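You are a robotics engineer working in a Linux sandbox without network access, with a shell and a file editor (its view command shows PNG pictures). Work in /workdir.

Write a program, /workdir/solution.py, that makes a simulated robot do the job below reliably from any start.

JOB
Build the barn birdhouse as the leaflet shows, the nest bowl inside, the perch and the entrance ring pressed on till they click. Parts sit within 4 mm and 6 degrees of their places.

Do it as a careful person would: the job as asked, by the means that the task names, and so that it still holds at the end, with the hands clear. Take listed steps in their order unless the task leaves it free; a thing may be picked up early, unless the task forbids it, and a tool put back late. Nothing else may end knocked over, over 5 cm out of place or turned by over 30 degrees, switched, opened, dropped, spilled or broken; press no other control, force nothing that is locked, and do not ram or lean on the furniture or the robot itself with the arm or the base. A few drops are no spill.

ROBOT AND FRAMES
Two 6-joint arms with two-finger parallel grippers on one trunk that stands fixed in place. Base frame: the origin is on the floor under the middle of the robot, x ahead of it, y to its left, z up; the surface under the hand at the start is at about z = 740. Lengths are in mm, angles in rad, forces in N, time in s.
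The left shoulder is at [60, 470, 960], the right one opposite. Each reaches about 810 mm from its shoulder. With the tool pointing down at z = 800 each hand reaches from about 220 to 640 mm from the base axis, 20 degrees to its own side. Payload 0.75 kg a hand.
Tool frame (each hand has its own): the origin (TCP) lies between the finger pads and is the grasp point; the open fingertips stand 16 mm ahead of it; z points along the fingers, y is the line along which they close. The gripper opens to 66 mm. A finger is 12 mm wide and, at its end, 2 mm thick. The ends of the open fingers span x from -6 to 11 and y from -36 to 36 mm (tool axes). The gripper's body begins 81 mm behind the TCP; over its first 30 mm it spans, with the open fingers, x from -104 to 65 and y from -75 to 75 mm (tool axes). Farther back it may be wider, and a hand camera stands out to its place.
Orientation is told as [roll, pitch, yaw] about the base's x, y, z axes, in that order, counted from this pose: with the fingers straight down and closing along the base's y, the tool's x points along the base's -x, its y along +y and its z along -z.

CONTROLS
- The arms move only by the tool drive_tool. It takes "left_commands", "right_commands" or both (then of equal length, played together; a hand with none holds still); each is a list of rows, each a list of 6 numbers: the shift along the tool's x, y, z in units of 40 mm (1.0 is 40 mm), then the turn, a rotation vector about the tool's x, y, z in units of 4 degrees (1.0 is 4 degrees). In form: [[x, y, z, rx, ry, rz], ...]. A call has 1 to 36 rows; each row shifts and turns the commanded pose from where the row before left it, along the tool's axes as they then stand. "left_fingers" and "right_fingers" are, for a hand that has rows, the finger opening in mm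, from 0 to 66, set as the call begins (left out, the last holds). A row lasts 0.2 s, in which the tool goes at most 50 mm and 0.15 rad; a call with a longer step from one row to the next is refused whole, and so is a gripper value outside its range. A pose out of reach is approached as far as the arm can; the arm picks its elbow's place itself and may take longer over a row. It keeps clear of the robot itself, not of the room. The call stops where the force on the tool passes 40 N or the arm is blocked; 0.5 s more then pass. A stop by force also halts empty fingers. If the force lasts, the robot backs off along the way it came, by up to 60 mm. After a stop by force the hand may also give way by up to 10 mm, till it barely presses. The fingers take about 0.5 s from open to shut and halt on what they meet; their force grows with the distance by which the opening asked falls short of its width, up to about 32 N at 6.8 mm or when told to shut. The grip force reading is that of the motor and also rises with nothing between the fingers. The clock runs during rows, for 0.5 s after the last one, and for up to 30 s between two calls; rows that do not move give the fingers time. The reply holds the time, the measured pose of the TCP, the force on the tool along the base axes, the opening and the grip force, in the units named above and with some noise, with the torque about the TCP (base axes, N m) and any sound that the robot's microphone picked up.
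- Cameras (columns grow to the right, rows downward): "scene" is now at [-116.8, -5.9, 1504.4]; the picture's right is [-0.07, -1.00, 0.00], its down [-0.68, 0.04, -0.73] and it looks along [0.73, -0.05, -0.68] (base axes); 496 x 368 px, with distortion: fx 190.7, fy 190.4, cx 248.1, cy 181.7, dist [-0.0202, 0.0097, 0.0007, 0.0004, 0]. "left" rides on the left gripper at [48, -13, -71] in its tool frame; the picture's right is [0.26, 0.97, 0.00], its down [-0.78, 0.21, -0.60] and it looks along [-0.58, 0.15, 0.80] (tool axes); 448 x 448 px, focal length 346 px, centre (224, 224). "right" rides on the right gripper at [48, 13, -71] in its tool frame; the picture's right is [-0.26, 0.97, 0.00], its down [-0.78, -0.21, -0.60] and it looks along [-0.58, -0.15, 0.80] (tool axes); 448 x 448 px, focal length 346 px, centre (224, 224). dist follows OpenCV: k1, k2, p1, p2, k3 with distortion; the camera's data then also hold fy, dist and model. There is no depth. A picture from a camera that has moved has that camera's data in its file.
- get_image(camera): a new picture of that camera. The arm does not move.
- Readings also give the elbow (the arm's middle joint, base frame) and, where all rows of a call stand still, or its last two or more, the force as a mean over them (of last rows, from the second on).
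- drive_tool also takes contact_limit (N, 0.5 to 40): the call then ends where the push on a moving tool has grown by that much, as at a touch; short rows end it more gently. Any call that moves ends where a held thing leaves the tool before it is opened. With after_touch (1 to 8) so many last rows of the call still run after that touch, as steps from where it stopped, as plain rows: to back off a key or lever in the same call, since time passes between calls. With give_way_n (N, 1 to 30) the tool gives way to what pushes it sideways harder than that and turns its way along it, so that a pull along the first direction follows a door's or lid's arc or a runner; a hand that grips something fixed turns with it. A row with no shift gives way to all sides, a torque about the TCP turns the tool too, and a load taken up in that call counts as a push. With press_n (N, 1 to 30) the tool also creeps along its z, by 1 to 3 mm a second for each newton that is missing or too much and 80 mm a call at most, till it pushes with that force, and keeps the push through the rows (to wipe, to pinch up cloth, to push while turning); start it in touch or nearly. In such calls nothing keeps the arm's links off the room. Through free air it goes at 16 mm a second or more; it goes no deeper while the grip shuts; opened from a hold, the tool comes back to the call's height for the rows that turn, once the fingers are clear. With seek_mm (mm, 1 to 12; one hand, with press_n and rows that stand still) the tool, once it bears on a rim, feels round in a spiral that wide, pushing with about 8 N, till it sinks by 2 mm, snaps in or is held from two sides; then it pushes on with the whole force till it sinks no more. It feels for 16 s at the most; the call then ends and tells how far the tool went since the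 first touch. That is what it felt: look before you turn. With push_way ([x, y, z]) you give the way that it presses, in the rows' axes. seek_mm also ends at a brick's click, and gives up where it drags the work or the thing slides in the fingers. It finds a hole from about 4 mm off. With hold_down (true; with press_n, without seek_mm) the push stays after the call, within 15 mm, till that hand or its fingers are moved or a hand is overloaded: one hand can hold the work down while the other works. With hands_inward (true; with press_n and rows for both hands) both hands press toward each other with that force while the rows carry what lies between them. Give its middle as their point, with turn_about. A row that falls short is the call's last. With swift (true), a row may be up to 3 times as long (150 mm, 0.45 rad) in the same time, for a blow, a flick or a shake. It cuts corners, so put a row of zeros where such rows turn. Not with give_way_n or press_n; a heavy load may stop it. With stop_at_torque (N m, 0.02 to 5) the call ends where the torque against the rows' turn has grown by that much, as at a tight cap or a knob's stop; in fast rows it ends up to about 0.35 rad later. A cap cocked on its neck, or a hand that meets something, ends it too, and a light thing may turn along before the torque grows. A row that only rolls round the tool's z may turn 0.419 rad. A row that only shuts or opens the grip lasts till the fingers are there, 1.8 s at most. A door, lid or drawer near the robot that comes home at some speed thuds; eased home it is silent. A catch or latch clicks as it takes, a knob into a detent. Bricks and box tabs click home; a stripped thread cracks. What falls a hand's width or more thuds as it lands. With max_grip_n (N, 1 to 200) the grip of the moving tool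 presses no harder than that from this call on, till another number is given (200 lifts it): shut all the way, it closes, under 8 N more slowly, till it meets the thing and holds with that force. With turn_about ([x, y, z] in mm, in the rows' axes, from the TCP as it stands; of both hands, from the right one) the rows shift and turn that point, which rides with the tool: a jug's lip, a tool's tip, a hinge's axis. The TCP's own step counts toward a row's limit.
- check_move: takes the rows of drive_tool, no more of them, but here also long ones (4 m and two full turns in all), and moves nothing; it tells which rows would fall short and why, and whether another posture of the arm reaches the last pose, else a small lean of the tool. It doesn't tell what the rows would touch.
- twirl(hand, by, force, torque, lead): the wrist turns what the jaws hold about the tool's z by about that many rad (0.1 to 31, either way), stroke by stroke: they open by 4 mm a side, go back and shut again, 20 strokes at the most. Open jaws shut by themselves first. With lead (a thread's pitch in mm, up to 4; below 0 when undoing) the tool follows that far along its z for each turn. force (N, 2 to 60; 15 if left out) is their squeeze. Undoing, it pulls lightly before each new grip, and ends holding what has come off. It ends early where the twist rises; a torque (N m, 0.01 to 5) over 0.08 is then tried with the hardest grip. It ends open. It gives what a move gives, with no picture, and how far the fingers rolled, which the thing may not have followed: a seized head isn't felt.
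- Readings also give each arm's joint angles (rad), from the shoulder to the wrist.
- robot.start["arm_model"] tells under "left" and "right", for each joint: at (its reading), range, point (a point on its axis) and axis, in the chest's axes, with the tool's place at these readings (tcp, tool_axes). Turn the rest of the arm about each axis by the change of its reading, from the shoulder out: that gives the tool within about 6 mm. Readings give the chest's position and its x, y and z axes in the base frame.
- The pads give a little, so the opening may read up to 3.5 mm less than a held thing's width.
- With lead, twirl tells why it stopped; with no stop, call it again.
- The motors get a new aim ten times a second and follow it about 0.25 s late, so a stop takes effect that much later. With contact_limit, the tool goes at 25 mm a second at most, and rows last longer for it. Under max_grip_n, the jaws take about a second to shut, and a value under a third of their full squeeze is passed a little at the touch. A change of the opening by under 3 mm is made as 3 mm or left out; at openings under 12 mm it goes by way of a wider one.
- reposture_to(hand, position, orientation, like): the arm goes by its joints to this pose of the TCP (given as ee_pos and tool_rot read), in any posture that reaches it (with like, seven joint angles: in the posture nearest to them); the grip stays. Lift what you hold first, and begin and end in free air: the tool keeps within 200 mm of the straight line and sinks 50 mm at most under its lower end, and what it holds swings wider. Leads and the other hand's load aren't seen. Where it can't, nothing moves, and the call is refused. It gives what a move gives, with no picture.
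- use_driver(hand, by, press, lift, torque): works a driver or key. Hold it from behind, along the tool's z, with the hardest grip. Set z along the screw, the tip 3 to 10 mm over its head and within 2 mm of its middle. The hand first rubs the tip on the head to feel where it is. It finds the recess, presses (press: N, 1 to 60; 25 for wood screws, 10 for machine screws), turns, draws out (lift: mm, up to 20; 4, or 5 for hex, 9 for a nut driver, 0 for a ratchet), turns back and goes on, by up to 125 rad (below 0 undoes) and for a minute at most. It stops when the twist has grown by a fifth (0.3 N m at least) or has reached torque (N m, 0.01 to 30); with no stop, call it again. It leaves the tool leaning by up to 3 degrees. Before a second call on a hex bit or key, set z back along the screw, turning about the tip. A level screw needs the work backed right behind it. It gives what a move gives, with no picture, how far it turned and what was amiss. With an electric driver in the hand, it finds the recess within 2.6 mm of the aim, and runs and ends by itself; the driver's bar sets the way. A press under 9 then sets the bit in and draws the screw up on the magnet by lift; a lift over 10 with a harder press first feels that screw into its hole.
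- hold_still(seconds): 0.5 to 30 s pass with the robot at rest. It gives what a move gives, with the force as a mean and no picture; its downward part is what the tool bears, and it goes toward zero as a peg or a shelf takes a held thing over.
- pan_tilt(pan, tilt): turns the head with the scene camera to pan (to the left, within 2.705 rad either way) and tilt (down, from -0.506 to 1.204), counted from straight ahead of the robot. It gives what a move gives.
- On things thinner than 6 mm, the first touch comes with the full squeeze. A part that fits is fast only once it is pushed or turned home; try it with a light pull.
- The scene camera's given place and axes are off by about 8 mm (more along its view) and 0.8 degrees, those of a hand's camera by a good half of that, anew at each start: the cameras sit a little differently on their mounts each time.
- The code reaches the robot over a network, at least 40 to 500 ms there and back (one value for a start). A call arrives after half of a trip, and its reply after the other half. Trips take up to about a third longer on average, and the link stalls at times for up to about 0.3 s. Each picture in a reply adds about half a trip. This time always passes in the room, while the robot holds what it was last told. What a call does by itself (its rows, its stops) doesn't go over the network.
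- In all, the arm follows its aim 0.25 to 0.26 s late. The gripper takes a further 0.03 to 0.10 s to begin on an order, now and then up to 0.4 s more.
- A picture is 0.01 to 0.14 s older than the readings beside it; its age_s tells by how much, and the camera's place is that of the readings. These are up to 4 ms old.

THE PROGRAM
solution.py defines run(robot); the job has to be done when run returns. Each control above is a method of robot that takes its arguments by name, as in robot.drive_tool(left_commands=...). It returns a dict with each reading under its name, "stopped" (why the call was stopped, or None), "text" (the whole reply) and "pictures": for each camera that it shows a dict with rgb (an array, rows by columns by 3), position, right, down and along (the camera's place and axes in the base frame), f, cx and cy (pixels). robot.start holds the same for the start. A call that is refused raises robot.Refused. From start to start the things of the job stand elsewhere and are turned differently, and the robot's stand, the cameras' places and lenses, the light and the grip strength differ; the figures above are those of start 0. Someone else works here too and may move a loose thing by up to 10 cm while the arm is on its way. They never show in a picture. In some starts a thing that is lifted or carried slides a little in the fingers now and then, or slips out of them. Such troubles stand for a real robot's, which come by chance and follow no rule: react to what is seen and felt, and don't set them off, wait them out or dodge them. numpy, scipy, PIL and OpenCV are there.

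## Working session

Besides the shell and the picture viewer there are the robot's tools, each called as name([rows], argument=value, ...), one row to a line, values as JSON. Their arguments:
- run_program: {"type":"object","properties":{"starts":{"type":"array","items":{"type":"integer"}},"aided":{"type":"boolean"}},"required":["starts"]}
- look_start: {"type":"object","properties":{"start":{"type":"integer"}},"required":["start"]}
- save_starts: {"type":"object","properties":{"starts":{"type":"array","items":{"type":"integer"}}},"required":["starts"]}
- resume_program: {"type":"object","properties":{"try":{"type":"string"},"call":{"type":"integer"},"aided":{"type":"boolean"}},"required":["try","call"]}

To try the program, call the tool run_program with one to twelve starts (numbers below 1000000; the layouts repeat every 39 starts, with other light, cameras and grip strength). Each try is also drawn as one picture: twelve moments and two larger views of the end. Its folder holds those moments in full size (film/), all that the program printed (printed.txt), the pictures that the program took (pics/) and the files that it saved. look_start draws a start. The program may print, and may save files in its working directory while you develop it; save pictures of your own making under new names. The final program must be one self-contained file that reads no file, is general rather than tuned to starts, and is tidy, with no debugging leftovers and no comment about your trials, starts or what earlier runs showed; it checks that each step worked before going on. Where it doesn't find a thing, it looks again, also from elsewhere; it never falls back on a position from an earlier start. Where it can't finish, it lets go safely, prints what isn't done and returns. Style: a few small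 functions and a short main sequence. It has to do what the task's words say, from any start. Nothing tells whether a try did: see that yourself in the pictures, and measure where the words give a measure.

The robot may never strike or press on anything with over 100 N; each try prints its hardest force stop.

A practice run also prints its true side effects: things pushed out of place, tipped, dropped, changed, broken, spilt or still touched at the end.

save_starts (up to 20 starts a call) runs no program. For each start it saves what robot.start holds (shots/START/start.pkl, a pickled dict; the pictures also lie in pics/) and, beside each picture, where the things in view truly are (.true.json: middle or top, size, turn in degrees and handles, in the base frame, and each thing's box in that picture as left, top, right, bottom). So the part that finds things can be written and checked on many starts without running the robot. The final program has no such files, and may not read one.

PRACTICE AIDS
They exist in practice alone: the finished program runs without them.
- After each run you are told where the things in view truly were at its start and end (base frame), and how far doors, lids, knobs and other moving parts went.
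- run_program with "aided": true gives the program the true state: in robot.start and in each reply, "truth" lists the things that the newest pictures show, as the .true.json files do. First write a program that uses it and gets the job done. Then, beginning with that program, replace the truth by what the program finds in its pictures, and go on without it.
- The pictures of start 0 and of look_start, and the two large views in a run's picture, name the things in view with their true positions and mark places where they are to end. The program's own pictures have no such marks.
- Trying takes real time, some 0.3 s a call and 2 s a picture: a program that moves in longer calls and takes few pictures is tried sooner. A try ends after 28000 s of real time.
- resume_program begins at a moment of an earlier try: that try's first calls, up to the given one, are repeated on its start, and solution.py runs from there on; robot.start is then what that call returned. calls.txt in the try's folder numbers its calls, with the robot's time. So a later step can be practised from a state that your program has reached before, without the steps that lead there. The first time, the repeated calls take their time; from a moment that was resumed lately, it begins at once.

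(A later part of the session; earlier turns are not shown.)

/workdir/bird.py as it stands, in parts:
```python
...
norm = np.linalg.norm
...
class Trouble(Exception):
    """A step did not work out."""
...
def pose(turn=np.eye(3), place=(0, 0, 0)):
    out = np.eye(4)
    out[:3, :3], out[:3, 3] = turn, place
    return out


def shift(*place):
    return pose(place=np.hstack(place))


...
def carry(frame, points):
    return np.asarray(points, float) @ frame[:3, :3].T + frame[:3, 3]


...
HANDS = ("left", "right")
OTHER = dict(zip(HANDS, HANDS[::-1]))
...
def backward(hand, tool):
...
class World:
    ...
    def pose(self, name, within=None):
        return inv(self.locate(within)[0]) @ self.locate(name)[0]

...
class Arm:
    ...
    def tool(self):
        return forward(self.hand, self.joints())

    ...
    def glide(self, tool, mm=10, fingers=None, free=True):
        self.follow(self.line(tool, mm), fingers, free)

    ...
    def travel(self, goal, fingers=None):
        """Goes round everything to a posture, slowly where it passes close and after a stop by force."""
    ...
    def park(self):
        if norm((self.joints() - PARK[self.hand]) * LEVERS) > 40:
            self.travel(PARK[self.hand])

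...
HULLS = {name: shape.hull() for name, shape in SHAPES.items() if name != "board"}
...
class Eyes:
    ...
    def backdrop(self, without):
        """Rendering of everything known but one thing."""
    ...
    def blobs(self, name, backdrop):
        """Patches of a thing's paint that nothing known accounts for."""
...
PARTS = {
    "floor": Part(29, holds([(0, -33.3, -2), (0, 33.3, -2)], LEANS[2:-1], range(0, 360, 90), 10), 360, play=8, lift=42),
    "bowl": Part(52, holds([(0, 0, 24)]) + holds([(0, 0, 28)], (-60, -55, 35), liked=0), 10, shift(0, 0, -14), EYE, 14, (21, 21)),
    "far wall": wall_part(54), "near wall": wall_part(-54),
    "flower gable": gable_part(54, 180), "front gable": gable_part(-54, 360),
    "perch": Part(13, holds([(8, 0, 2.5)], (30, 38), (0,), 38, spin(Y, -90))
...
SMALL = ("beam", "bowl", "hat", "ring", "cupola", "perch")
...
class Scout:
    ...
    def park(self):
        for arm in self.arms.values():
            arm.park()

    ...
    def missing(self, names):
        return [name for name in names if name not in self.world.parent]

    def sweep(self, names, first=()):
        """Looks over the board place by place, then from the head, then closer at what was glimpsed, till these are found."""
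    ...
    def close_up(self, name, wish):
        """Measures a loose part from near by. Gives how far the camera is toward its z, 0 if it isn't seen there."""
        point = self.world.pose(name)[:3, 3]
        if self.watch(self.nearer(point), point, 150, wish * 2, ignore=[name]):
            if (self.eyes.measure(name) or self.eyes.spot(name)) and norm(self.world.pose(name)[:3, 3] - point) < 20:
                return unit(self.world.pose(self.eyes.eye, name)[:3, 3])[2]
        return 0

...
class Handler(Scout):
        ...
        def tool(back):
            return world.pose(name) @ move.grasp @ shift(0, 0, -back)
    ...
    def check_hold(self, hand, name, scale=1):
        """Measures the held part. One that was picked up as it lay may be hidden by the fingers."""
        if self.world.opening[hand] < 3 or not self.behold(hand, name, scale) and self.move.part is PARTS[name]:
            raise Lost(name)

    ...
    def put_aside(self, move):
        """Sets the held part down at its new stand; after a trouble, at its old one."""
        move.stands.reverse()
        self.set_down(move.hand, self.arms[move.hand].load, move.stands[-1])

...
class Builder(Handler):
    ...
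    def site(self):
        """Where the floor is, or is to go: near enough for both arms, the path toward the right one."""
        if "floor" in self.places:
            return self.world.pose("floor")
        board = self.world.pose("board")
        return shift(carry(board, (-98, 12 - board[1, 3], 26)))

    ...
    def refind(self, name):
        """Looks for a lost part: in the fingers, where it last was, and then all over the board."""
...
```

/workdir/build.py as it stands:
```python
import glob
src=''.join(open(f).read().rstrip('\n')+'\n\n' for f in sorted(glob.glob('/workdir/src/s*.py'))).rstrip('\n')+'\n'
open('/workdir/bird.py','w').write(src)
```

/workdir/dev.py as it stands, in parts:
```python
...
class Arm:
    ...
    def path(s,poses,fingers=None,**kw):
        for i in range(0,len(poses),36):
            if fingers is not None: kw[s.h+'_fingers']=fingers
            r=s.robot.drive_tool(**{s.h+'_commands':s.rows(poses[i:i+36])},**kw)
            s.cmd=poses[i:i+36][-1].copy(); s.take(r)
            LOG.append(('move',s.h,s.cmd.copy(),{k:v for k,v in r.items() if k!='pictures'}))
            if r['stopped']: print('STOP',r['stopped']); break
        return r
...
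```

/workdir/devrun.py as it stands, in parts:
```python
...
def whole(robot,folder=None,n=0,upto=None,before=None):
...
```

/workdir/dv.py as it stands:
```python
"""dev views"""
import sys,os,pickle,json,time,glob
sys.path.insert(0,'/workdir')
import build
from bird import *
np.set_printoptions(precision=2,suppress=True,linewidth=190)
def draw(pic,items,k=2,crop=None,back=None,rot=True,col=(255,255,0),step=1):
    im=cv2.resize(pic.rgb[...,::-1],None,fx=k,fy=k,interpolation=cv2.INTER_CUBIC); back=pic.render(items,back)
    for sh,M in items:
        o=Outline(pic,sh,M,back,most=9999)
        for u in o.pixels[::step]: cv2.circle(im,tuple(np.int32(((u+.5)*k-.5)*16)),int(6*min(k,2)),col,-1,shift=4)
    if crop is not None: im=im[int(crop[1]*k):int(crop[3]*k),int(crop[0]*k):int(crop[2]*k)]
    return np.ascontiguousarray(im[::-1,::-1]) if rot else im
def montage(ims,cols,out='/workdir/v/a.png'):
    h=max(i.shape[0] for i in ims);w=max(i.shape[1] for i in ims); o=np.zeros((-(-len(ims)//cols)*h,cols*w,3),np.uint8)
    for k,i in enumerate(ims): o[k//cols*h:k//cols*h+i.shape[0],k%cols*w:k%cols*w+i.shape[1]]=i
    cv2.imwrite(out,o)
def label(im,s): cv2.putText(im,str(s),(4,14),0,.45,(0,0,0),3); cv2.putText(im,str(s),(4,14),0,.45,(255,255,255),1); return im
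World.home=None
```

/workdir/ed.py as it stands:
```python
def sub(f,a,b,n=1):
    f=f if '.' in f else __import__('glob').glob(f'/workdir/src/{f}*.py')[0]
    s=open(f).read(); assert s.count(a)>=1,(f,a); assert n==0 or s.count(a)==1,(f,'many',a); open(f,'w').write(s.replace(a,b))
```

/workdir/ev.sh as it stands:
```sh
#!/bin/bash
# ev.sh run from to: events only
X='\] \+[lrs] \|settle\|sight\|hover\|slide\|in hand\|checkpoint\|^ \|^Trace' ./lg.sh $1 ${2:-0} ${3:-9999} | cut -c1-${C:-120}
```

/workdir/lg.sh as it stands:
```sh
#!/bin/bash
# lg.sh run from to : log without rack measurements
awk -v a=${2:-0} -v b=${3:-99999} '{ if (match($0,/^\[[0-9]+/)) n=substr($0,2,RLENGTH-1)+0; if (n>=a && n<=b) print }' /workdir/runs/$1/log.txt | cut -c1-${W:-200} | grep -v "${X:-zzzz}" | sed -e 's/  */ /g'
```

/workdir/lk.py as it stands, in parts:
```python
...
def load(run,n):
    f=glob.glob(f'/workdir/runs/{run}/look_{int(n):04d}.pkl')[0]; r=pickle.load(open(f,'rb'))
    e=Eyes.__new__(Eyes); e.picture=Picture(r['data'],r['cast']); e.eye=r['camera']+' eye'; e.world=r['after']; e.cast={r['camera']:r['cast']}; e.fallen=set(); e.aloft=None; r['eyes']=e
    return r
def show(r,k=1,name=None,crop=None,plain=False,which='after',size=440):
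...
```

```bash
cd /workdir && cat src/s8_plan.py
```

```text
# ---------------------------------------------------------------- grasps, places and plans

BACK_OFF, RACK_OPENING, MEETING = 45, 46, (340, 0, 1100)
LEANS = (-55, -45, -35, -20, 0, 10, 20, 30, 38, 45)


def holds(points, leans=LEANS, yaws=(0,), liked=20, base=EYE):
    """Tool poses in a part's frame that close along its y and lean about it, with a cost for each."""
    return [(base @ spin(Z, yaw) @ pose(DOWN, point) @ spin(Y, lean) @ shift(-PAD), abs(lean - liked) / 15 + .7 * k)
            for yaw in yaws for k, point in enumerate(points) for lean in leans]


class Part:
    """How a part is held, and where and how it goes in. Place and mouth are in the floor's frame.

    Spare grasps serve only to move the part about on the board."""

    def __init__(self, width, grasps, alike, place=EYE, mouth=EYE, depth=0, half=(0, 0), play=24, lift=32, spare=()):
        self.width, self.opening, self.lift = width, min(width + play, OPEN), lift
        self.grasps, self.costs = map(np.array, zip(*grasps, *spare))
        self.spare = np.arange(len(self.grasps)) >= len(grasps)
        self.alike = np.array([spin(Z, yaw) for yaw in range(0, 360, alike)])
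        self.place, self.mouth, self.depth, self.half = place, mouth, depth, np.array(half)


def wall_part(x):
    grasps = holds([(5, 0, 86), (25, 0, 86)], range(10, 71, 10), liked=40)
    return Part(8, grasps, 180, shift(x, 0, 0) @ spin(Z, 90), shift(x, 0, 0), TAB, (4, 28))


def gable_part(y, alike):
    grasps = holds([(29, 0, 104), (42, 0, 96)], range(10, 81, 10), range(0, alike, 180), 45)
    return Part(8, grasps, alike, shift(0, y, 0), shift(0, y, 0), TAB, (36, 4), play=30)


def on_slope(side, along, out):
    x, z = EAVE + along * UPHILL + out * OUTWARD
    return shift(side * x, 0, z) @ spin(Y, side * SLOPE)


def panel_part(side):
    grasps = holds([(69, 0, 14), (69, 0, 0)], range(30, 91, 10), liked=55)
    place = on_slope(side, 20.65, 4) @ spin(Y, -side * 90) @ spin(Z, 90)
    return Part(8, grasps, 180, place, on_slope(side, 24.85, 11), 11, (8, 58))


def lying_plate(width, narrows, play, leans=(-45, -32, -18, 0, 18, 32, 45), top=4.5):
    """How a plate that lies on either face is held: across a narrow place, along the x of that place's frame."""
    bases = [narrow @ spin(X, face) @ CROSSWISE for narrow in narrows for face in (90, -90)]
    return Part(width, [hold for base in bases for hold in holds([(0, 0, top)], leans, (0, 180), 0, base)], 360, play=play, lift=45)


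def leaning_plate(name):
    """How a plate that stands or leans is held: by its faces, at a corner or halfway up a side."""
    (_, _, low), (x, _, high) = SHAPES[name].boxes[0] + [[10], [-10]]
    return Part(8, [(grasp, cost + z / 30) for z, out in ((low, 135), (low / 2 + high / 2, 90), (high, 45)) for side in (1, -1)
                    for grasp, cost in holds([(side * x, 0, z)], side * np.arange(out - 60, out + 61, 20), (0, 180), side * out)],
                360, lift=45)


def on_front(out, z):
    return shift(0, -58 - out, z) @ UPRIGHT


def on_ridge(z, yaw=0):
    return shift(0, 0, NOTCH + z) @ spin(Z, yaw)


CROSSWISE = spin(Z, 90)
PARTS = {
    "floor": Part(29, holds([(0, -33.3, -2), (0, 33.3, -2)], LEANS[2:-1], range(0, 360, 90), 10), 360, play=8, lift=42),
    "bowl": Part(52, holds([(0, 0, 24)]) + holds([(0, 0, 28)], (-60, -55, 35), liked=0), 10, shift(0, 0, -14), EYE, 14, (21, 21)),
    "far wall": wall_part(54), "near wall": wall_part(-54),
    "flower gable": gable_part(54, 180), "front gable": gable_part(-54, 360),
    "perch": Part(13, holds([(8, 0, 2.5)], (30, 38), (0,), 38, spin(Y, -90))
                  + holds([(-8, 0, 2.5)], (-55, -48), (180,), 0, spin(Y, -90)), 15,
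                  on_front(18, PEG), on_front(8.8, PEG), 8.8, (3, 3),
                  play=16, spare=holds([(x, 0, 2.5) for x in (0, 10, -10)], LEANS[2:], (0, 180), 10, spin(Y, -90))),
    "ring": Part(48, holds([(0, 0, 2.5)], (*LEANS[:3], -17, *LEANS[4:]), liked=0), 15,
                 on_front(6, HOLE), on_front(6, HOLE), 6, (17, 17)),
    "beam": Part(13, holds([(x, 0, 15) for x in (0, 25, -25, 50, -50)], base=CROSSWISE), 180,
                 on_ridge(0), on_ridge(11), 11, (7, 58), spare=holds([(2.5, 0, 33)], (35, 45, 55), liked=0)),
    "first panel": panel_part(1), "second panel": panel_part(-1),
    "cupola": Part(28, holds([(0, 0, 17)]), 90, on_ridge(24), on_ridge(35), 11, (5, 5)),
    "hat": Part(26, holds([(0, 0, 18.5)], yaws=(0, 90)), 180, on_ridge(52), on_ridge(59), 7, (5, 5)),
    "vane": Part(49, [hold for side in (1, -1) for hold in holds([(0, side, 31)], range(-55, 46, 5), (90 * side,))], 360,
                 on_ridge(75.5, 180), on_ridge(75.5), 12.7, (6, 3)),
}
# How parts that have toppled are held, to be passed on to the other hand.
TOPPLED = {
    **dict.fromkeys(("far wall", "near wall"), lying_plate(56, [shift(0, 0, -9.5)], 10)),
    **dict.fromkeys(("flower gable", "front gable"), lying_plate(16, [on_slope(side, 24.85, 9) for side in (1, -1)], 16)),
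    **dict.fromkeys(("first panel", "second panel"), lying_plate(17, [shift(x, 0, 4.2) for x in (67.5, -67.5)], 6, (-18, 0, 18))),
    "vane": lying_plate(12, [shift(0, 0, -8.5)], 18, top=5),
    "beam": lying_plate(28, [shift(0, y, 10) @ spin((1, 1, 1), -120) for y in (20, -20, 40, -40)], 14, top=7),
    "bowl": Part(43, holds([(0, 0, 5)], range(75, 286, 15), liked=180), 15),
    "cupola": Part(28, holds([(0, 0, 5)], range(75, 286, 15), liked=180), 90),
    "hat": Part(38, holds([(0, 0, 2)], range(75, 286, 15), liked=180), 90),
}
LEANT = {name: leaning_plate(name) for name in RACKED if name != "vane"}
GABLES = ["flower gable", "front gable"]
ROOF = ["beam", "first panel", "second panel", "cupola", "hat", "vane"]
HOSTS = {"perch": GABLES[1:], "ring": GABLES[1:], "beam": GABLES, "first panel": GABLES, "second panel": GABLES,
         "cupola": ["beam"], "hat": ["cupola"], "vane": ["hat"]}
# For the parts that click: how the fingers lie for the squeeze, how far they stay back from its middle,
# their opening, and their width at the click.
PINCHES = {"perch": (holds([(0, 0, 0)], (5,), (180,), 5, shift(0, -73, PEG)), 5.5, OPEN, 43),
           "ring": (holds([(0, 0, 0)], range(-50, -19, 5), (0,), -40, shift(0, -61, HOLE)), 21, 42, 19)}
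RING_HOLD = unit((-.245, .29, .925))


def pinching(world, name, hand):
    """The tool's pose on the floor for squeezing a part home against the front gable."""
    (grasps, short, opening, _), options = PINCHES[name], []
    room = Room(world, hand, [name] + GABLES[1:] * (name == "perch"))
    for grasp, cost in grasps:
        grasp = grasp @ shift(0, 0, -short)
        tool = world.pose("floor") @ grasp
        joints = backward(hand, [tool @ shift(0, 0, -back) for back in range(0, 61, 10)])
        value = min(leeway(joints).min() * 60, room.clearance(joints, opening).min() * 2, 3)
        options += [(value - cost - 2 * world.tried(tool), len(options), grasp)] * int(value > -4)
    if not options:
        raise Trouble(f"there is no room to press the {name} on")
    log('pinching', max(options)[:2])
    return max(options)[2]


def ease(world, name, frame, way=Z * 30, rough=False, part=None, rivals=PARK):
    """How much room (mm) there is to hold a part at a pose, by hand, like pose and grasp; negative if none."""
    part, values = part or PARTS[name], []
    tools = (frame @ part.alike)[:, None] @ part.grasps
    for hand in HANDS:
        joints = backward(hand, np.stack([tools, tools @ shift(0, 0, -BACK_OFF), shift(way) @ tools], 2))
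        value = np.minimum(leeway(joints).min(2) * 80, 12)
        within = value > -2
        if not rough and within.any():
            room = Room(world, hand, [name], rivals[OTHER[hand]])
            clear = room.clearance(joints[within].reshape(-1, 6), part.opening, nimble=3)
            value[within] = np.minimum(value[within], clear.reshape(-1, 3).min(1))
        value = np.where(world.tried(tools), np.minimum(value, -1), value)
        awkward = (joints[:, :, 0, [3, 5]] ** 2).sum(-1) / 30 + np.maximum(1.1 - joints[..., 2].min(2), 0)
        if name == "floor":
            value = np.minimum(value, np.maximum(75 - 60 * joints[:, :, 0, 1], 4))
        values.append(value / (1 + awkward))
    return np.array(values)


def ease_at_place(world, name, site):
    """The ease of putting a part in. The ring is held so that the other hand gets at it."""
    part, world = PARTS[name], foreseen(world, name, site)
    way = (site @ part.mouth)[:3, 2] * (part.depth + 15)
    aligned = ((part.place @ part.alike)[:, None] @ part.grasps)[..., :3, 0] @ RING_HOLD + 2 * (name != "ring")
    most = np.select([part.spare | (aligned < .96), aligned < .98], [-20, 1.5], np.inf)
    return np.minimum(ease(world, name, site @ part.place, way), most)


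class Move:
    """The easiest hand and grasp for carrying a part, from the ease at both ends. A move aside has stands: new and old."""

    def __init__(self, part, picking, placing):
        self.part, self.stands, value = part, [], np.minimum(picking.max(1), placing.max(1))
        side, grasp = np.unravel_index((value - part.costs + 20 * (value > 1) + 10 * (value > 2.5)).argmax(), value.shape)
        like = part.alike[picking[side, :, grasp].argmax()]
        self.ease, self.hand, self.grasp = value[side, grasp], HANDS[side], like @ part.grasps[grasp]
        self.turn, self.best = part.alike[placing[side, :, grasp].argmax()] @ inv(like), placing.max()


def foreseen(world, name, site):
    """The world as it should be when a part's turn comes."""
    future = copy.deepcopy(world)
    for earlier in itertools.takewhile(lambda other: other != name, PARTS):
        future.put(earlier, None, site @ PARTS[earlier].place, 0)
    return future


def mounting(world, name, site):
    future = foreseen(world, name, site)
    return Move(PARTS[name], ease(future, name, future.pose(name)), ease_at_place(world, name, site))


def raising(world, name):
    pickings = {kind[name]: ease(world, name, world.pose(name), part=kind[name]) for kind in (LEANT, TOPPLED) if name in kind}
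    return max([Move(part, picking, picking) for part, picking in pickings.items()], key=lambda move: min(move.ease, 5))


def passing(world, name, placing):
    """The posture in which the holding hand offers a part, and the other hand's move that takes it on."""
    giver, options = world.parent[name], []
    held, placing[HANDS.index(giver)] = world.pose(name, giver), -20
    tools = shift(MEETING) @ VIEWS @ shift(-carry(held, SHAPES[name].boxes[0].mean(0)))
    rows = backward(giver, np.stack([tools, tools @ shift(0, 0, -BACK_OFF)], 1))
    rows = rows[(leeway(rows).min(1) > .1) & (Room(world, giver, [name]).clearance(rows[:, 0], OPEN) > 25), 0]
    for joints in sorted(rows, key=lambda joints: norm((joints - world.joints(giver)) * LEVERS)):
        picking = ease(world, name, forward(giver, joints) @ held, Z * 0, rivals=PARK | {giver: joints})
        move = Move(PARTS[name], picking - 4, placing)
        options.append((move.ease, -len(options), joints, move))
        if move.ease > 5.5:
            break
    if not options or max(options)[0] < -3:
        raise Trouble(f"the {name} can't be passed on")
    log('passing', len(options), max(options)[:3])
    return max(options)[2:]


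def crowded(world, name, rest, stands, margin):
    """Whether anything is within the margin round a part that rests on the board at each of these stands."""
    flat = carry(rest, HULLS[name])
    spans = zip(flat.min(0)[:2] - margin + 8, flat.max(0)[:2] + margin - 8)
    grid = level(list(itertools.product(*[np.linspace(a, b, 2 + int((b - a) / 16)) for a, b in spans])), 9)
    points = grid @ stands[:, :3, :3].transpose(0, 2, 1) + stands[:, None, :3, 3]
    return distances(points, world.obstacles([name], ground=False)).min(1) < 8


def resting_places(world, name, rest, site, margin):
    """Free poses on the board for a loose part."""
    spots = np.array([shift(x, y, 0) for x in range(-140, 141, 20) for y in range(-375, 376, 25)])
    yaws = np.array([spin(Z, yaw) for yaw in range(0, 1 if name in ("bowl", "ring") else 360, 30)])
    stands = (spots[:, None] @ yaws).reshape(-1, 4, 4)
    corners = np.array(list(itertools.product(*carry(rest, SHAPES[name].boxes[0]).T)))
    corners = corners @ stands[:, :3, :3].transpose(0, 2, 1) + stands[:, None, :3, 3]
    stands = world.pose("board") @ stands[(np.abs(corners[..., :2]) < [190 if name == "floor" else 162, 392]).all((1, 2))]
    if name == "floor":
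        return stands[~crowded(world, name, rest, stands, 10)] @ rest
    stands = stands[~crowded(world, name, rest, stands, margin)]
    return stands[~crowded(foreseen(world, name, site), name, rest, stands, margin)] @ rest


def relays(world, name, part, rest, site, goal, margin):
    """Moves to resting places, each with the lesser of its own ease and that of going on to the goal."""
    source, future = world.pose(name), foreseen(world, name, site)
    picking, near, ranked = ease(world, name, source, part=part), site if name == "floor" else source, []
    places = resting_places(world, name, rest, site, margin)
    for frame in sorted(places, key=lambda frame: np.dot(gap(frame, near), (1, .5)))[:900]:
        there = {held: ease(world, name, frame, rough=True, part=held).max(1) for held in {part, PARTS[name]}}
        first, second = np.minimum(picking.max(1), there[part]).max(), np.minimum(there[PARTS[name]], goal.max(1)).max()
        if first > 1:
            ranked.append((-min(first, second, 8), len(ranked), frame))
    for _, rank, frame in sorted(ranked)[:60]:
        move = Move(part, picking, ease(world, name, frame, part=part))
        if move.ease > 1:
            value = min(move.ease, Move(PARTS[name], ease(future, name, frame), goal).ease)
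            move.stands = [frame @ move.turn, source]
            yield value, -rank, move
            if value > 6:
                return


def relay(world, name, site):
    """A move to a resting place from which a part gets on more easily, or None."""
    goal = ease_at_place(world, name, site)
    for margin in (40, 16):
        options = list(relays(world, name, PARTS[name], LOOSE[name][2][0], site, goal, margin))
        if options and max(options)[0] > 2.5 or name == "floor":
            break
    if not options and name == "beam":
        by_peg = np.where(PARTS[name].spare, 12, -20) + 0 * goal
        options = list(relays(world, name, TOPPLED[name], shift(0, 0, 7) @ spin(Y, 90), site, by_peg, 16))
    return max(options)[2] if options else None


def skid(world, hand, load):
    """Joint rows that slide the gripped floor over the board till the shoulder has the strength to lift it."""
    tool, room, options = world.pose(hand), Room(world, hand, ["floor"]), []
    for angle, steps in itertools.product(range(0, 360, 15), range(1, 18)):
        rows = backward(hand, [shift(spin(Z, angle)[:3, 0] * 10 * k + Z * 8) @ tool for k in range(steps)])
        options.append((max(rows[-1, 1] - 1.06, 0) * 200 + steps, len(options), rows))
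    least = min(room.clearance(options[0][2], 29, load)[0] - .5, 6)
    return next(rows for *_, rows in sorted(options) if room.clearance(rows, 29, load).min() > least)


def handle(world, racks, way):
    """The hand and the tool's pose on the board for sliding it along a way by one of these racks, or None."""
    options = []
    for rack, hand in itertools.product(racks, HANDS):
        base, end = shift(RACKED[rack][:2, 3], 0) @ CROSSWISE, RACKS[rack][1] / 2 - 12
        grasps, costs = map(np.array, zip(*holds([(0, 0, 10), (end, 0, 10)], LEANS[4:], (0, 180), 20, base)))
        tools, room = world.pose("board") @ grasps, Room(world, hand, rival=PARK[OTHER[hand]])
        joints = backward(hand, np.stack([tools, shift(way + unit(way) * 18) @ tools, tools @ shift(0, 0, -BACK_OFF)], 1))
        for grasp, cost, rows in zip(grasps, costs, joints):
            clear = room.clearance(rows[::2], RACK_OPENING).min()
            options.append((min(leeway(rows).min() * 40, clear * 4, 14) - cost, len(options), hand, grasp))
    log('handle', max(options)[:3])
    return max(options)[2:] if max(options)[0] > 0 else None


VIEWS = np.array([spin(Z, azimuth) @ spin(Y, 90 + elevation) @ spin(Z, roll) for azimuth in range(0, 360, 15)
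                  for elevation in (12, 25, 38, 50, 62, 75) for roll in range(0, 360, 30)])


def sliding(world, name):
    """A free way along which to slide a toppled part to where it can be taken, or None."""
    frame, things, options = world.pose(name), world.obstacles([name]), [(0, 0, None)]
    hull = carry(frame, HULLS[name]) + Z * 4
    least, brink = min(distances(hull, things).min() - 1, 2), min(hull[:, 0].mean(), world.home[0, 3] - 130)
    for angle in range(0, 360, 20):
        for way in np.outer(range(12, 121, 12), spin(Z, angle)[:3, 0]):
            if distances(hull + way, things).min() < least or (hull + way)[:, 0].mean() < brink:
                break
            value = ease(world, name, shift(way) @ frame, part=TOPPLED[name]).max()
            options.append((min(value, 7) - norm(way) / 50, len(options), way))
    log('sliding', max(options))
    return max(options)[2]


def touching(world, hand, name, point, inward, frame=EYE, way=0):
    """The tool's pose with the tips of its shut fingers on a point of a part, free to go along a way; in the given frame."""
    turns = VIEWS[VIEWS[:, :3, 2] @ inward > .65]
    tips = np.vstack([finger_section(0, side, 16) for side in (-1, 1)])
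    foremost = tips[(inward @ turns[:, :3, :3] @ tips.T).argmax(1)]
    tools = shift(point) @ turns @ np.array([shift(-tip) for tip in foremost])
    steps = [inward * 0, inward * -14, inward * -40, inward * -14 + way]
    joints = backward(hand, frame @ np.stack([shift(step) @ tools for step in steps], 1))
    clear = Room(world, hand).clearance(joints[:, 1::2].reshape(-1, 6), 0, nimble=3).reshape(-1, 2).min(1)
    value = np.minimum(np.minimum(leeway(joints).min(1) * 80, clear - 14), 12)
    if value.max() < 0:
        raise Trouble(f"there is no room to touch the {name}")
    log('touching', value.max())
    return tools[(value + tools[:, :3, 2] @ inward * 8 - np.abs(joints[:, 0, [3, 5]]).sum(1)).argmax()]


def vantages(world, hand, point, distance, wish, unlike=(), ignore=()):
    """Postures with a free view of a point, best first: along the wished direction, and unlike earlier ones."""
    reaches = [shift(point) @ VIEWS @ shift(0, 0, -distance * scale) for scale in (1, 1.3)]
    cameras = np.vstack(reaches) @ spin(X, -11)
    joints = backward(hand, cameras @ inv(world.pose(hand + " eye", hand)))
    cost = norm(unit(point - cameras[:, :3, 3]) - unit(wish), axis=1) * norm(wish) * 1500
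    cost += norm((joints - world.joints(hand)) * LEVERS, axis=1) * .4 + np.repeat([0, 250], len(VIEWS))
    if len(unlike):
        cost -= norm((joints[:, None] - unlike) * [1.5, 1.5, 1.5, 1, 1.5, .6], axis=2).min(1) * 500
    room, sight = Room(world, hand), Room(world, hand, ignore)
    for k in sorted(np.flatnonzero(leeway(joints) > .06), key=cost.__getitem__):
        ray = point + np.outer(np.linspace(25, distance * .8, 20), unit(cameras[k, :3, 3] - point))
        if sight.free(ray).min() > 4 and room.clearance(joints[k], OPEN)[0] > 28:
            yield joints[k]
```

```bash
cd /workdir && python lk.py 053_start366 43 48 51 54 57 63 c=3; cat devrun.py
```

```text
"""dev wrapper: logging, overlays, checkpoints"""
import sys,os,pickle,time,copy,traceback
sys.path.insert(0,'/workdir')
import bird, cv2; cv2.setNumThreads(1)
from bird import *
del run
np.set_printoptions(precision=2,suppress=True,linewidth=190)
class Proxy:
    def __init__(s,robot,n=0): s._r=robot; s.n=n; s.start=robot.start; s.Refused=robot.Refused; s.t=0; s.last=None
    def __getattr__(s,k):
        f=getattr(s._r,k)
        def call(**kw):
            s.n+=1; r=f(**kw); s.t=r.get('time',s.t); s.last=r
            if r.get('stopped') or r.get('heard') or 'out of reach' in r.get('text',''): log('  !!',k,r.get('stopped'),r.get('heard'),r['text'][:260].replace('\n',' | '))
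            if k!='get_image':
                h='left' if 'left_commands' in kw or kw.get('hand')=='left' else 'right'
                print(s.n,f'{s.t:.1f}',k,h,len(kw.get(h+'_commands',[])),np.round(r[h+'_ee_pos'],1),'F',np.round(r[h+'_ft_force'],0),'w',r[h+'_gripper_width'],'q',np.round(backward(h,read_pose(r,h)),3).tolist(),file=CALLF,flush=True)
            return r
        return call
P=[None]; SH=[0]
def log(*a):
    print(f'[{P[0].n} {P[0].t:.0f}s]',*a,file=LOGF,flush=True)
bird.log=log
def snap(world):
    w=copy.copy(world); w.state=world.state.copy(); w.cover=world.cover.astype(np.float64).copy()
    for k in ('parent','base','read','opening'): setattr(w,k,dict(getattr(world,k)))
    w.blocked=list(getattr(world,"blocked",[]))
    return w
_take=Eyes.take
def take(s,camera):
    _take(s,camera); SH[0]=P[0].n
    s.rec=dict(n=P[0].n,data=P[0].last['pictures'][camera],camera=camera,cast=s.cast[camera].copy(),before=snap(s.world),fits=[],truth=P[0].last.get('truth'),mount=s.mount)
    dump(s)
def dump(s):
    s.rec['after']=snap(s.world); pickle.dump(s.rec,open(f'look_{s.rec["n"]:04d}.pkl','wb'))
Eyes.take=take
_measure=Eyes.measure
def measure(s,name,*a,**k):
    s.last=None; p0=s.world.pose(name,s.eye) if name in s.world.parent else None
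    ok=_measure(s,name,*a,**k); f=s.last
    if f is not None:
        g=gap(p0,f.frame)
        log(f'    {s.eye[0]} {name}: {"ok" if ok else "NO"} q{f.quality:.2f} f{f.fill:.2f} n{f.count} s{f.surprise:.1f} d{g[0]:.1f}/{g[1]:.1f}'+(f' x{-s.scale}' if s.scale else ''))
        s.rec['fits'].append((name,f.frame,ok,f.quality)); dump(s)
    return ok
Eyes.measure=measure
_spot=Eyes.spot
def spot(s,name,*a,**k):
    t=time.time(); ok=_spot(s,name,*a,**k)
    if ok:
        F=s.world.pose(name); log(f'    {s.eye[0]} spot {name}: {F[:3,3].round(0)} yaw {np.degrees(np.arctan2(F[1,0],F[0,0])):.0f} ({time.time()-t:.1f}s)')
        s.rec['fits'].append((name,s.world.pose(name,s.eye),ok,0)); dump(s)
    return ok
Eyes.spot=spot
def checkpoint(b,tag=''):
    r=b.robot; b.robot=b.eyes.robot=None
    for a in b.arms.values(): a.robot=None
    pickle.dump(b,open(f'ck_{r.n:04d}.pkl','wb')); attach(b,r); log('== checkpoint',tag)
def attach(b,r):
    b.robot=b.eyes.robot=r
    for a in b.arms.values(): a.robot=r
def begin(robot,n=0):
    global LOGF,CALLF
    CALLF=open('moves.txt','w'); LOGF=open('log.txt','w'); P[0]=Proxy(robot,n); return P[0]
def resume(robot,folder,n):
    r=begin(robot,n); b=pickle.load(open(f'/workdir/runs/{folder}/ck_{n:04d}.pkl','rb')); attach(b,r)
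    for a in b.arms.values():
        if not hasattr(a,'sag'): a.sag=a.lags.mean(0); a.drag=DRAG; a.unladen=a.sag
    if not hasattr(b,"dropped"): b.dropped=set()
    if hasattr(b,"move") and not hasattr(b.move,"stands"): b.move.stands=[]
    if not hasattr(b.world,"blocked"): b.world.blocked=[]
    if not hasattr(b.world,"home"): b.world.home=b.home
    if not hasattr(b,'places'): b.places={'floor':EYE,**{n:b.world.base[n] for n in b.world.known() if b.world.parent[n]=='floor'}}
    return b

def whole(robot,folder=None,n=0,upto=None,before=None):
    if folder: b=resume(robot,folder,n)
    else: b=Builder(begin(robot))
    try:
        if before: before(b)
        if not folder: b.survey(); checkpoint(b,'survey')
        for name in PARTS:
            if name in b.places and (name not in PINCHES or name in b.snapped): continue
            b.mount(name); checkpoint(b,name)
            if name==upto: print('UPTO',name); return
        b.return_board()
        print('ALL DONE',b.review())
    except Exception as e: log(traceback.format_exc()); print('FAILED',repr(e))
    try: b.retire()
    except Exception as e: log(traceback.format_exc()); print('RETIRE FAILED',repr(e))

def dropping(robot,sets):
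    """dev: lets parts fall somewhere on their first carry, once each"""
    rng=np.random.default_rng(int(abs(robot.start['pictures']['left']['rgb'].astype(int).sum()))); todo=set(sets[rng.integers(len(sets))])
    follow=Arm.follow
    def follow2(s,rows,fingers=None,free=True):
        if s.load in todo and free and len(rows)>8:
            name=s.load; todo.discard(name); k=int(rng.uniform(.15,.95)**2*len(rows))+1
            follow(s,rows[:k]); s.grip(PARTS[name].width+5); s.grip(0)
            log('DROPPED',name,k,len(rows),s.tool()[:3,3]); raise Lost(name)
        return follow(s,rows,fingers,free)
    Arm.follow=follow2; print('drops',todo)

def revived(folder,n,name,lost=True):
    """dev: 'before' hook that brings a checkpointed builder to the moment n at which name was dropped"""
    import glob
    def before(b):
        b.move=mounting(b.world,name,b.site()); b.source=b.world.pose(name,'board')
        f=[f for f in sorted(glob.glob(f'/workdir/runs/{folder}/look_*.pkl')) if int(f[-8:-4])<=n][-1]
        b.world.__dict__.update(pickle.load(open(f,'rb'))['after'].__dict__); b.robot.n=n
        for h,a in b.arms.items():
            s=b.robot.start
            a.note(b.robot.reposture_to(hand=h,position=list(s[h+'_ee_pos']),orientation=list(s[h+'_tool_rot']))); a.command=read_pose(s,h); a.aim=a.joints()
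            if b.world.parent.get(name)==h: a.load,a.unladen=name,a.sag
        if lost:
            with contextlib.suppress(Trouble): b.refind(name)
    return before
```

View /workdir/v/a.png

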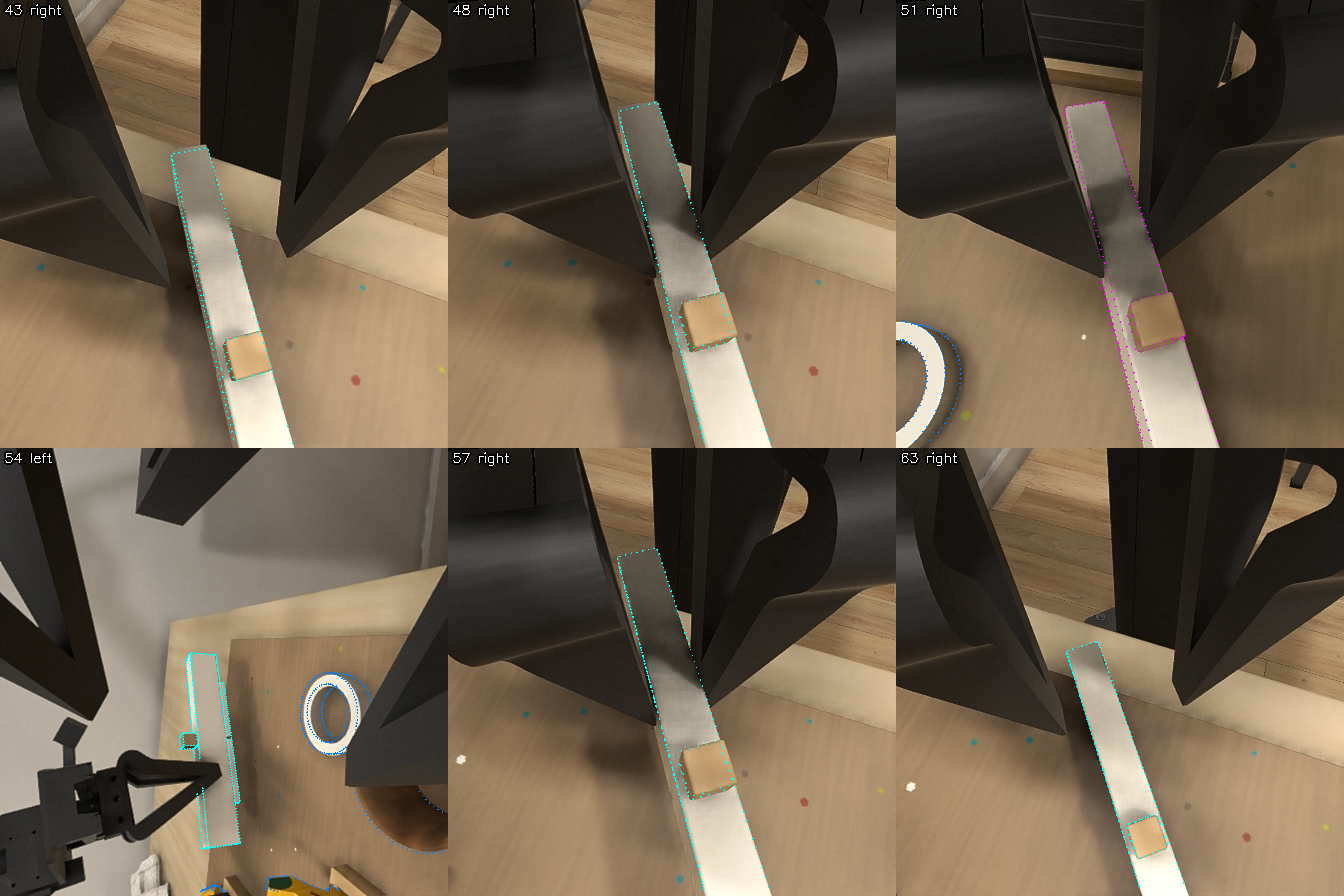

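```bash
cd /workdir && cat > t53.py <<'E'
"""false alarms of the look at the stand before a set-down"""
from lk import *
import re
tot=0
for run in sorted(glob.glob('/workdir/runs/0[45]*_start*')):
    run=run.split('/')[-1]
    if run[:3] not in sys.argv[1:]: continue
    try: L=open(f'/workdir/runs/{run}/log.txt').read().splitlines()
    except: continue
    looks=sorted(int(f[-8:-4]) for f in glob.glob(f'/workdir/runs/{run}/look_*.pkl'))
    for l in L:
        if 'set down' in l or 'was stopped' in l:
            n=int(l[1:].split()[0]); k=[x for x in looks if x<n]
            if not k: continue
            r=load(run,k[-1]); e=r['eyes']; w=e.world
            held=[x for x in SHAPES if w.parent.get(x) in HANDS]
            if not held: continue
            tot+=1; P=w.pose(held[0])[:3,3]; H=carry(w.pose(held[0]),HULLS[held[0]])[:,:2]
            for o in SMALL:
                if o in w.parent and w.parent[o] in ('board',None):
                    for a,p,_ in e.blobs(o,e.backdrop(None))[:2]:
                        d1=norm(H-p[:2],axis=1).min(); d2=norm((p-w.pose(o)[:3,3])[:2])
                        if d1<60 and d2<135: print(run,k[-1],held[0],'->',o,round(a),'from held',round(d1),'from own',round(d2))
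print(tot)
E
python t53.py 041 044 046 051 053
```

```text
046_start356 58 bowl -> ring 518 from held 38 from own 65
172
```

```bash
cd /workdir && cat > t54.py <<'E'
from lk import *
r=load('053_start395',88); e=r['eyes']; w=e.world
b=e.backdrop(None)
m=e.picture.classes==PAINT['brown']
im=e.picture.rgb[...,::-1].copy(); im2=im.copy(); im2[m]=(0,0,255); im2[(b[1]>=PAINT['wood'])]//=2
print(m.sum(), w.pose('bowl')[:3,3], w.pose('ring')[:3,3])
LOOSE['bowl']=('brown',(20,5000),LOOSE['bowl'][2]); print([(a,p) for a,p,_ in e.blobs('bowl',b)])
r2=load('053_start395',86); r3=load('053_start395',79)
montage([im[::-1,::-1].copy(),im2[::-1,::-1].copy(),show(r2),show(r3)],4)
E
python t54.py
```

```text
2685 [ 392.01 -219.69  745.96] [ 392.51 -342.03  784.42]
[(np.float64(350.67771086543837), array([ 439.15, -302.63,  761.  ]))]
```

View /workdir/v/a.png

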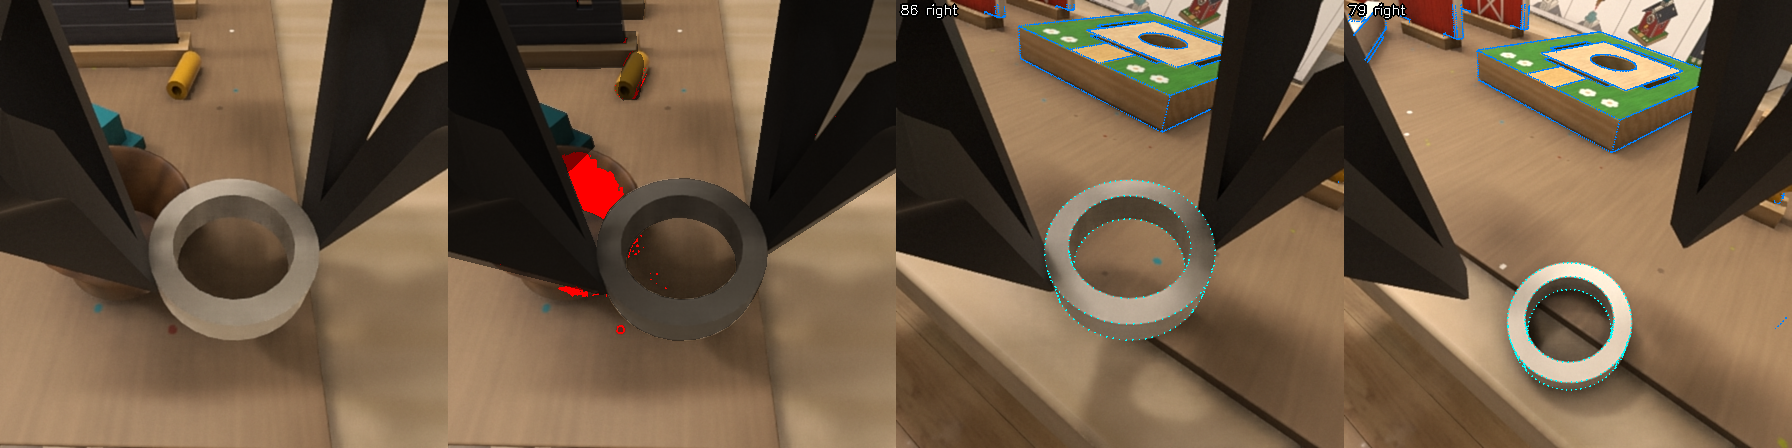

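```bash
cd /workdir && sed -i 's/^tot=0/tot=0\nfor k in SMALL: LOOSE[k]=(LOOSE[k][0],(150,9000),LOOSE[k][2])/' t53.py && python t53.py 036 037 039 041 044 046 051 053
```

```text
046_start356 58 bowl -> ring 518 from held 38 from own 65
053_start395 88 ring -> bowl 351 from held 35 from own 95
172
```

```bash
cd /workdir && python lk.py 046_start356 58 && C=150 ./ev.sh 046_start356 50 80 | grep -v "spot score"; df -h /workdir | tail -1
```

```text
[54 219s] gripped bowl 50.7 [0.73 0.14 0.41 0.09 0.14 0.07]
[61 235s] set down [0.14 1.26 0.35 0.17 0.13 0.33]
[64 239s] relay hat right 11.548104480731837 [ 472.08 -267.87 745.63]
[73 259s] gripped hat 25.3 [ 0.49 0.06 0.54 -0.52 -0.33 0.11]
[80 275s] set down [ 0.39 1.8 0.01 0.46 -0.14 0.06]
/dev/vda        252G   44G   38G  54% /
```

View /workdir/v/a.png

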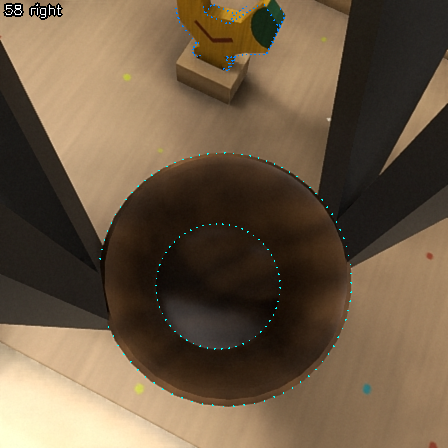

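```bash
cd /workdir && python - <<'E'
from ed import sub
sub('s7','''    def blobs(self, name, backdrop):
        """Patches of a thing's paint that nothing known accounts for."""''','''    def blobs(self, name, backdrop, share=1):
        """Patches of a thing's paint that nothing known accounts for, as large as it shows or a share of that."""''')
sub('s7','if clear and least < area < most','if clear and least * share < area < most')
sub('s9','''    def park(self):
        for arm in self.arms.values():
            arm.park()
''','''    def park(self):
        """Parks both arms; one that is shut in by the other goes last."""
        with contextlib.suppress(Trouble):
            self.arms["left"].park()
        self.arms["right"].park()
        self.arms["left"].park()
''')
sub('sa','''        self.places, self.snapped, self.oriented, self.dropped = {}, set(), set(), set()
''','''        self.places, self.snapped, self.oriented, self.dropped, self.strayed = {}, set(), set(), set(), set()
''')
sub('sa','''    def let_go(self, hand, name):
''','''    def check_below(self, name):
        """Looks under the held part for a loose one that has been moved there."""
        world, backdrop = self.world, self.eyes.backdrop(None)
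        hull = carry(world.pose(name), HULLS[name])
        for other in sorted({*SMALL} & {*world.parent} - {name, *self.places, *self.strayed}):
            for _, point, _ in self.eyes.blobs(other, backdrop, .4):
                if norm((hull - point)[:, :2], axis=1).min() < 50 and norm(point - world.pose(other)[:3, 3]) < 135:
                    self.strayed.add(other)
                    raise Trouble(f"the {other} lies where the {name} is to stand")

    def let_go(self, hand, name):
''')
sub('sa','''        arm.travel(backward(hand, tool(PARTS[name].lift)))
        if look:
            self.check_hold(hand, name)
''','''        with contextlib.suppress(Trouble):
            self.arms[OTHER[hand]].park()
        arm.travel(backward(hand, tool(PARTS[name].lift)))
        if look:
            self.check_hold(hand, name)
            self.check_below(name)
''')
sub('sa','''            fitting.arm.glide(fitting.tool(shift(0, 0, 24)), 4)
            self.arms[OTHER[fitting.hand]].park()
''','''            fitting.arm.glide(fitting.tool(shift(0, 0, 24)), 4)
''')
sub('sa','''            self.put_aside(self.move)
        elif name not in world.parent:''','''            self.put_aside(self.move)
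            self.take_stock(self.move.stands[0][:3, 3])
        elif name not in world.parent:''')
sub('sa','''        if holder in (*HANDS, "floor"):
            self.eyes.fallen.add(name)
            self.dropped.add(name)
''','''        if holder in (*HANDS, "floor") or name not in world.parent:
            self.eyes.fallen.add(name)
            self.dropped.add(name)
''')
sub('sa','''    def recover(self, name, trouble, afresh):''','''    def take_stock(self, point):
        """Makes sure of the loose parts round a point."""
        for name in SMALL:
            if name not in [*self.places, *self.missing(SMALL)] and norm(self.world.pose(name)[:3, 3] - point) < 200:
                if not self.close_up(name, -Z):
                    self.refind(name)
        self.sweep(SMALL, [point])

    def recover(self, name, trouble, afresh):''')
sub('sa','''            self.oriented.discard(name)
            self.arms[OTHER[self.move.hand]].park()
            if name == "ring"''','''            self.oriented.discard(name)
            if name == "ring"''')
sub('sa','''                self.sweep(SMALL, [self.site()[:3, 3]])
''','''                self.take_stock(self.site()[:3, 3])
        elif afresh and not any(arm.load for arm in self.arms.values()):
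            self.park()
''')
E
python build.py; ls runs/053_start395/ck* runs/053_start366/ck*; cat > solution.py <<'E'
import sys; sys.path.insert(0,'/workdir')
from devrun import *
def run(robot):
    whole(robot,'053_start395',147,upto='bowl')
E
```

```text
runs/053_start366/ck_0038.pkl
runs/053_start395/ck_0042.pkl
runs/053_start395/ck_0147.pkl
```

resume_program(try="053_start395", call=147)

```text
start 395: the program ran to its end; ended at 823 s after 169 calls; force stops 1, the hardest at 40 N; side effects: none; picture: runs/054_start395/film.png
truly, at the start (base frame, mm): birdhouse floor middle [567.0, -1.0, 759.0], turned -96.0 degrees; nest bowl middle [407.0, -118.0, 763.0], turned -98.0 degrees; front gable middle [620.0, 208.0, 820.0], turned -89.0 degrees; flower gable middle [622.0, 353.0, 820.0], turned -89.0 degrees; window wall middle [522.0, 348.0, 804.0], turned -89.0 degrees; roof panel middle [635.0, -226.0, 783.0], turned -175.0 degrees; window wall middle [525.0, 204.0, 804.0], turned -89.0 degrees; roof panel middle [565.0, -228.0, 783.0], turned -175.0 degrees; ridge beam middle [446.0, 205.0, 765.0], turned 137.0 degrees; wooden cupola middle [373.0, 384.0, 763.0], turned -115.0 degrees; cupola roof middle [328.0, -64.0, 758.0], turned -103.0 degrees; rooster vane middle [478.0, -176.0, 772.0], turned -89.0 degrees; entrance ring middle [329.0, -132.0, 751.0], turned -160.0 degrees; wooden perch middle [535.0, -312.0, 752.0], turned 80.0 degrees; birdhouse project board middle [499.0, 26.0, 749.0], turned -89.0 degrees
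truly, at the end (base frame, mm): birdhouse floor middle [403.0, -8.0, 759.0], turned 0.0 degrees; nest bowl middle [404.0, 2.0, 775.0], turned -65.0 degrees; front gable middle [621.0, 208.0, 820.0], turned -89.0 degrees; flower gable middle [622.0, 354.0, 820.0], turned -89.0 degrees; window wall middle [522.0, 348.0, 804.0], turned -89.0 degrees; roof panel middle [635.0, -226.0, 783.0], turned -12.0 degrees; window wall middle [525.0, 204.0, 804.0], turned -89.0 degrees; roof panel middle [565.0, -228.0, 783.0], turned -12.0 degrees; ridge beam middle [446.0, 205.0, 765.0], turned 137.0 degrees; wooden cupola middle [373.0, 384.0, 763.0], turned -115.0 degrees; cupola roof middle [479.0, -264.0, 758.0], turned -133.0 degrees; rooster vane middle [479.0, -176.0, 772.0], turned -89.0 degrees; wooden perch middle [535.0, -312.0, 752.0], turned 80.0 degrees; birdhouse project board middle [499.0, 26.0, 749.0], turned -89.0 degrees
bowl: the bowl is not where it was
bowl: the bowl is not where it was
bowl: the bowl is not where it was
bowl: the bowl is not where it was
UPTO bowl
```

```bash
cd /workdir && ./lg.sh 054_start395 0 400 | grep -i "bowl\|TROUBLE\|passing" | grep -v "score bowl 0$" | cut -c1-140; cat > solution.py <<'E'
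import sys; sys.path.insert(0,'/workdir')
from devrun import *
def run(robot):
    whole(robot,'053_start395',42,upto='bowl')
E
```

```text
[147 0s] plan bowl right 10.5 z [-0.5 0. -0.87]
[150 391s] r bowl: NO q0.03 f0.11 n140 s0.9 d0.7/0.1
[150 391s] TROUBLE the bowl is not where it was
[185 481s] TROUBLE the bowl is not where it was
[195 508s] spot score bowl 0.3
[220 576s] TROUBLE the bowl is not where it was
[230 606s] spot score bowl 0.28
[242 639s] spot score bowl 0.33
[244 645s] spot score bowl 0.31
[255 681s] TROUBLE the bowl is not where it was
[265 709s] spot score bowl 0.28
[277 742s] spot score bowl 0.31
[279 748s] spot score bowl 0.21
[286 772s] spot score bowl 0.61
[286 772s] r spot bowl: [ 435. -256. 771.] yaw 153 (2.4s)
[286 772s] plan bowl right 10.1 z [-0.41 -0.71 -0.57]
[288 781s] r bowl: ok q0.34 f0.74 n119 s4.7 d2.5/1.4
[290 782s] r bowl: ok q0.34 f0.78 n106 s2.4 d0.7/0.5
[293 787s] gripped bowl 51.9 [ 0.17 -0.91 -0.1 0.14 -0.07 -0.03]
[295 789s] r bowl: ok q0.49 f0.84 n98 s0.8 d1.7/1.2
[295 789s] in hand bowl 51.9 [-1. -0.23 1.13 -0.91 -0.64 -0.17]
[297 796s] r bowl: ok q0.41 f0.51 n101 s1.4 d1.4/0.2
[301 800s] r bowl: ok q0.42 f0.59 n101 s0.5 d0.3/0.3
[309 812s] r bowl: ok q0.39 f0.59 n101 s0.1 d0.0/0.1
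[311 817s] r bowl: ok q0.49 f0.58 n91 s0.8 d0.7/1.6
[313 819s] r bowl: ok q0.45 f0.54 n87 s0.2 d0.2/0.1
[316 823s] r bowl: ok q0.48 f0.61 n95 s1.5 d0.7/1.8
[316 823s] off bowl 1.6 1.0
[316 823s] == checkpoint bowl
```

resume_program(try="053_start395", call=42)

```text
start 395: the program ran to its end; ended at 188 s after 15 calls; force stops 0; side effects: bird nest is still touched; picture: runs/055_start395/film.png
truly, at the start (base frame, mm): birdhouse floor middle [567.0, -1.0, 759.0], turned -96.0 degrees; nest bowl middle [407.0, -118.0, 763.0], turned -98.0 degrees; front gable middle [620.0, 208.0, 820.0], turned -89.0 degrees; flower gable middle [622.0, 353.0, 820.0], turned -89.0 degrees; window wall middle [522.0, 348.0, 804.0], turned -89.0 degrees; roof panel middle [635.0, -226.0, 783.0], turned -175.0 degrees; window wall middle [525.0, 204.0, 804.0], turned -89.0 degrees; roof panel middle [565.0, -228.0, 783.0], turned -175.0 degrees; ridge beam middle [446.0, 205.0, 765.0], turned 137.0 degrees; wooden cupola middle [373.0, 384.0, 763.0], turned -115.0 degrees; cupola roof middle [328.0, -64.0, 758.0], turned -103.0 degrees; rooster vane middle [478.0, -176.0, 772.0], turned -89.0 degrees; entrance ring middle [329.0, -132.0, 751.0], turned -160.0 degrees; wooden perch middle [535.0, -312.0, 752.0], turned 80.0 degrees; birdhouse project board middle [499.0, 26.0, 749.0], turned -89.0 degrees
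truly, at the end (base frame, mm): birdhouse floor middle [567.0, -1.0, 759.0], turned -96.0 degrees; nest bowl middle [413.0, -118.0, 799.0], turned -92.0 degrees; front gable middle [620.0, 208.0, 820.0], turned -89.0 degrees; flower gable middle [622.0, 353.0, 820.0], turned -89.0 degrees; window wall middle [522.0, 348.0, 804.0], turned -89.0 degrees; roof panel middle [635.0, -226.0, 783.0], turned -176.0 degrees; window wall middle [525.0, 204.0, 804.0], turned -89.0 degrees; roof panel middle [565.0, -228.0, 783.0], turned -176.0 degrees; ridge beam middle [446.0, 205.0, 765.0], turned 137.0 degrees; wooden cupola middle [373.0, 384.0, 763.0], turned -115.0 degrees; cupola roof middle [328.0, -64.0, 758.0], turned -103.0 degrees; rooster vane middle [478.0, -176.0, 772.0], turned -89.0 degrees; entrance ring middle [329.0, -132.0, 751.0], turned -160.0 degrees; wooden perch middle [535.0, -312.0, 752.0], turned 80.0 degrees; birdhouse project board middle [499.0, 26.0, 749.0], turned -89.0 degrees
FAILED AttributeError("'Builder' object has no attribute 'strayed'")
RETIRE FAILED AttributeError("'Builder' object has no attribute 'strayed'")
```

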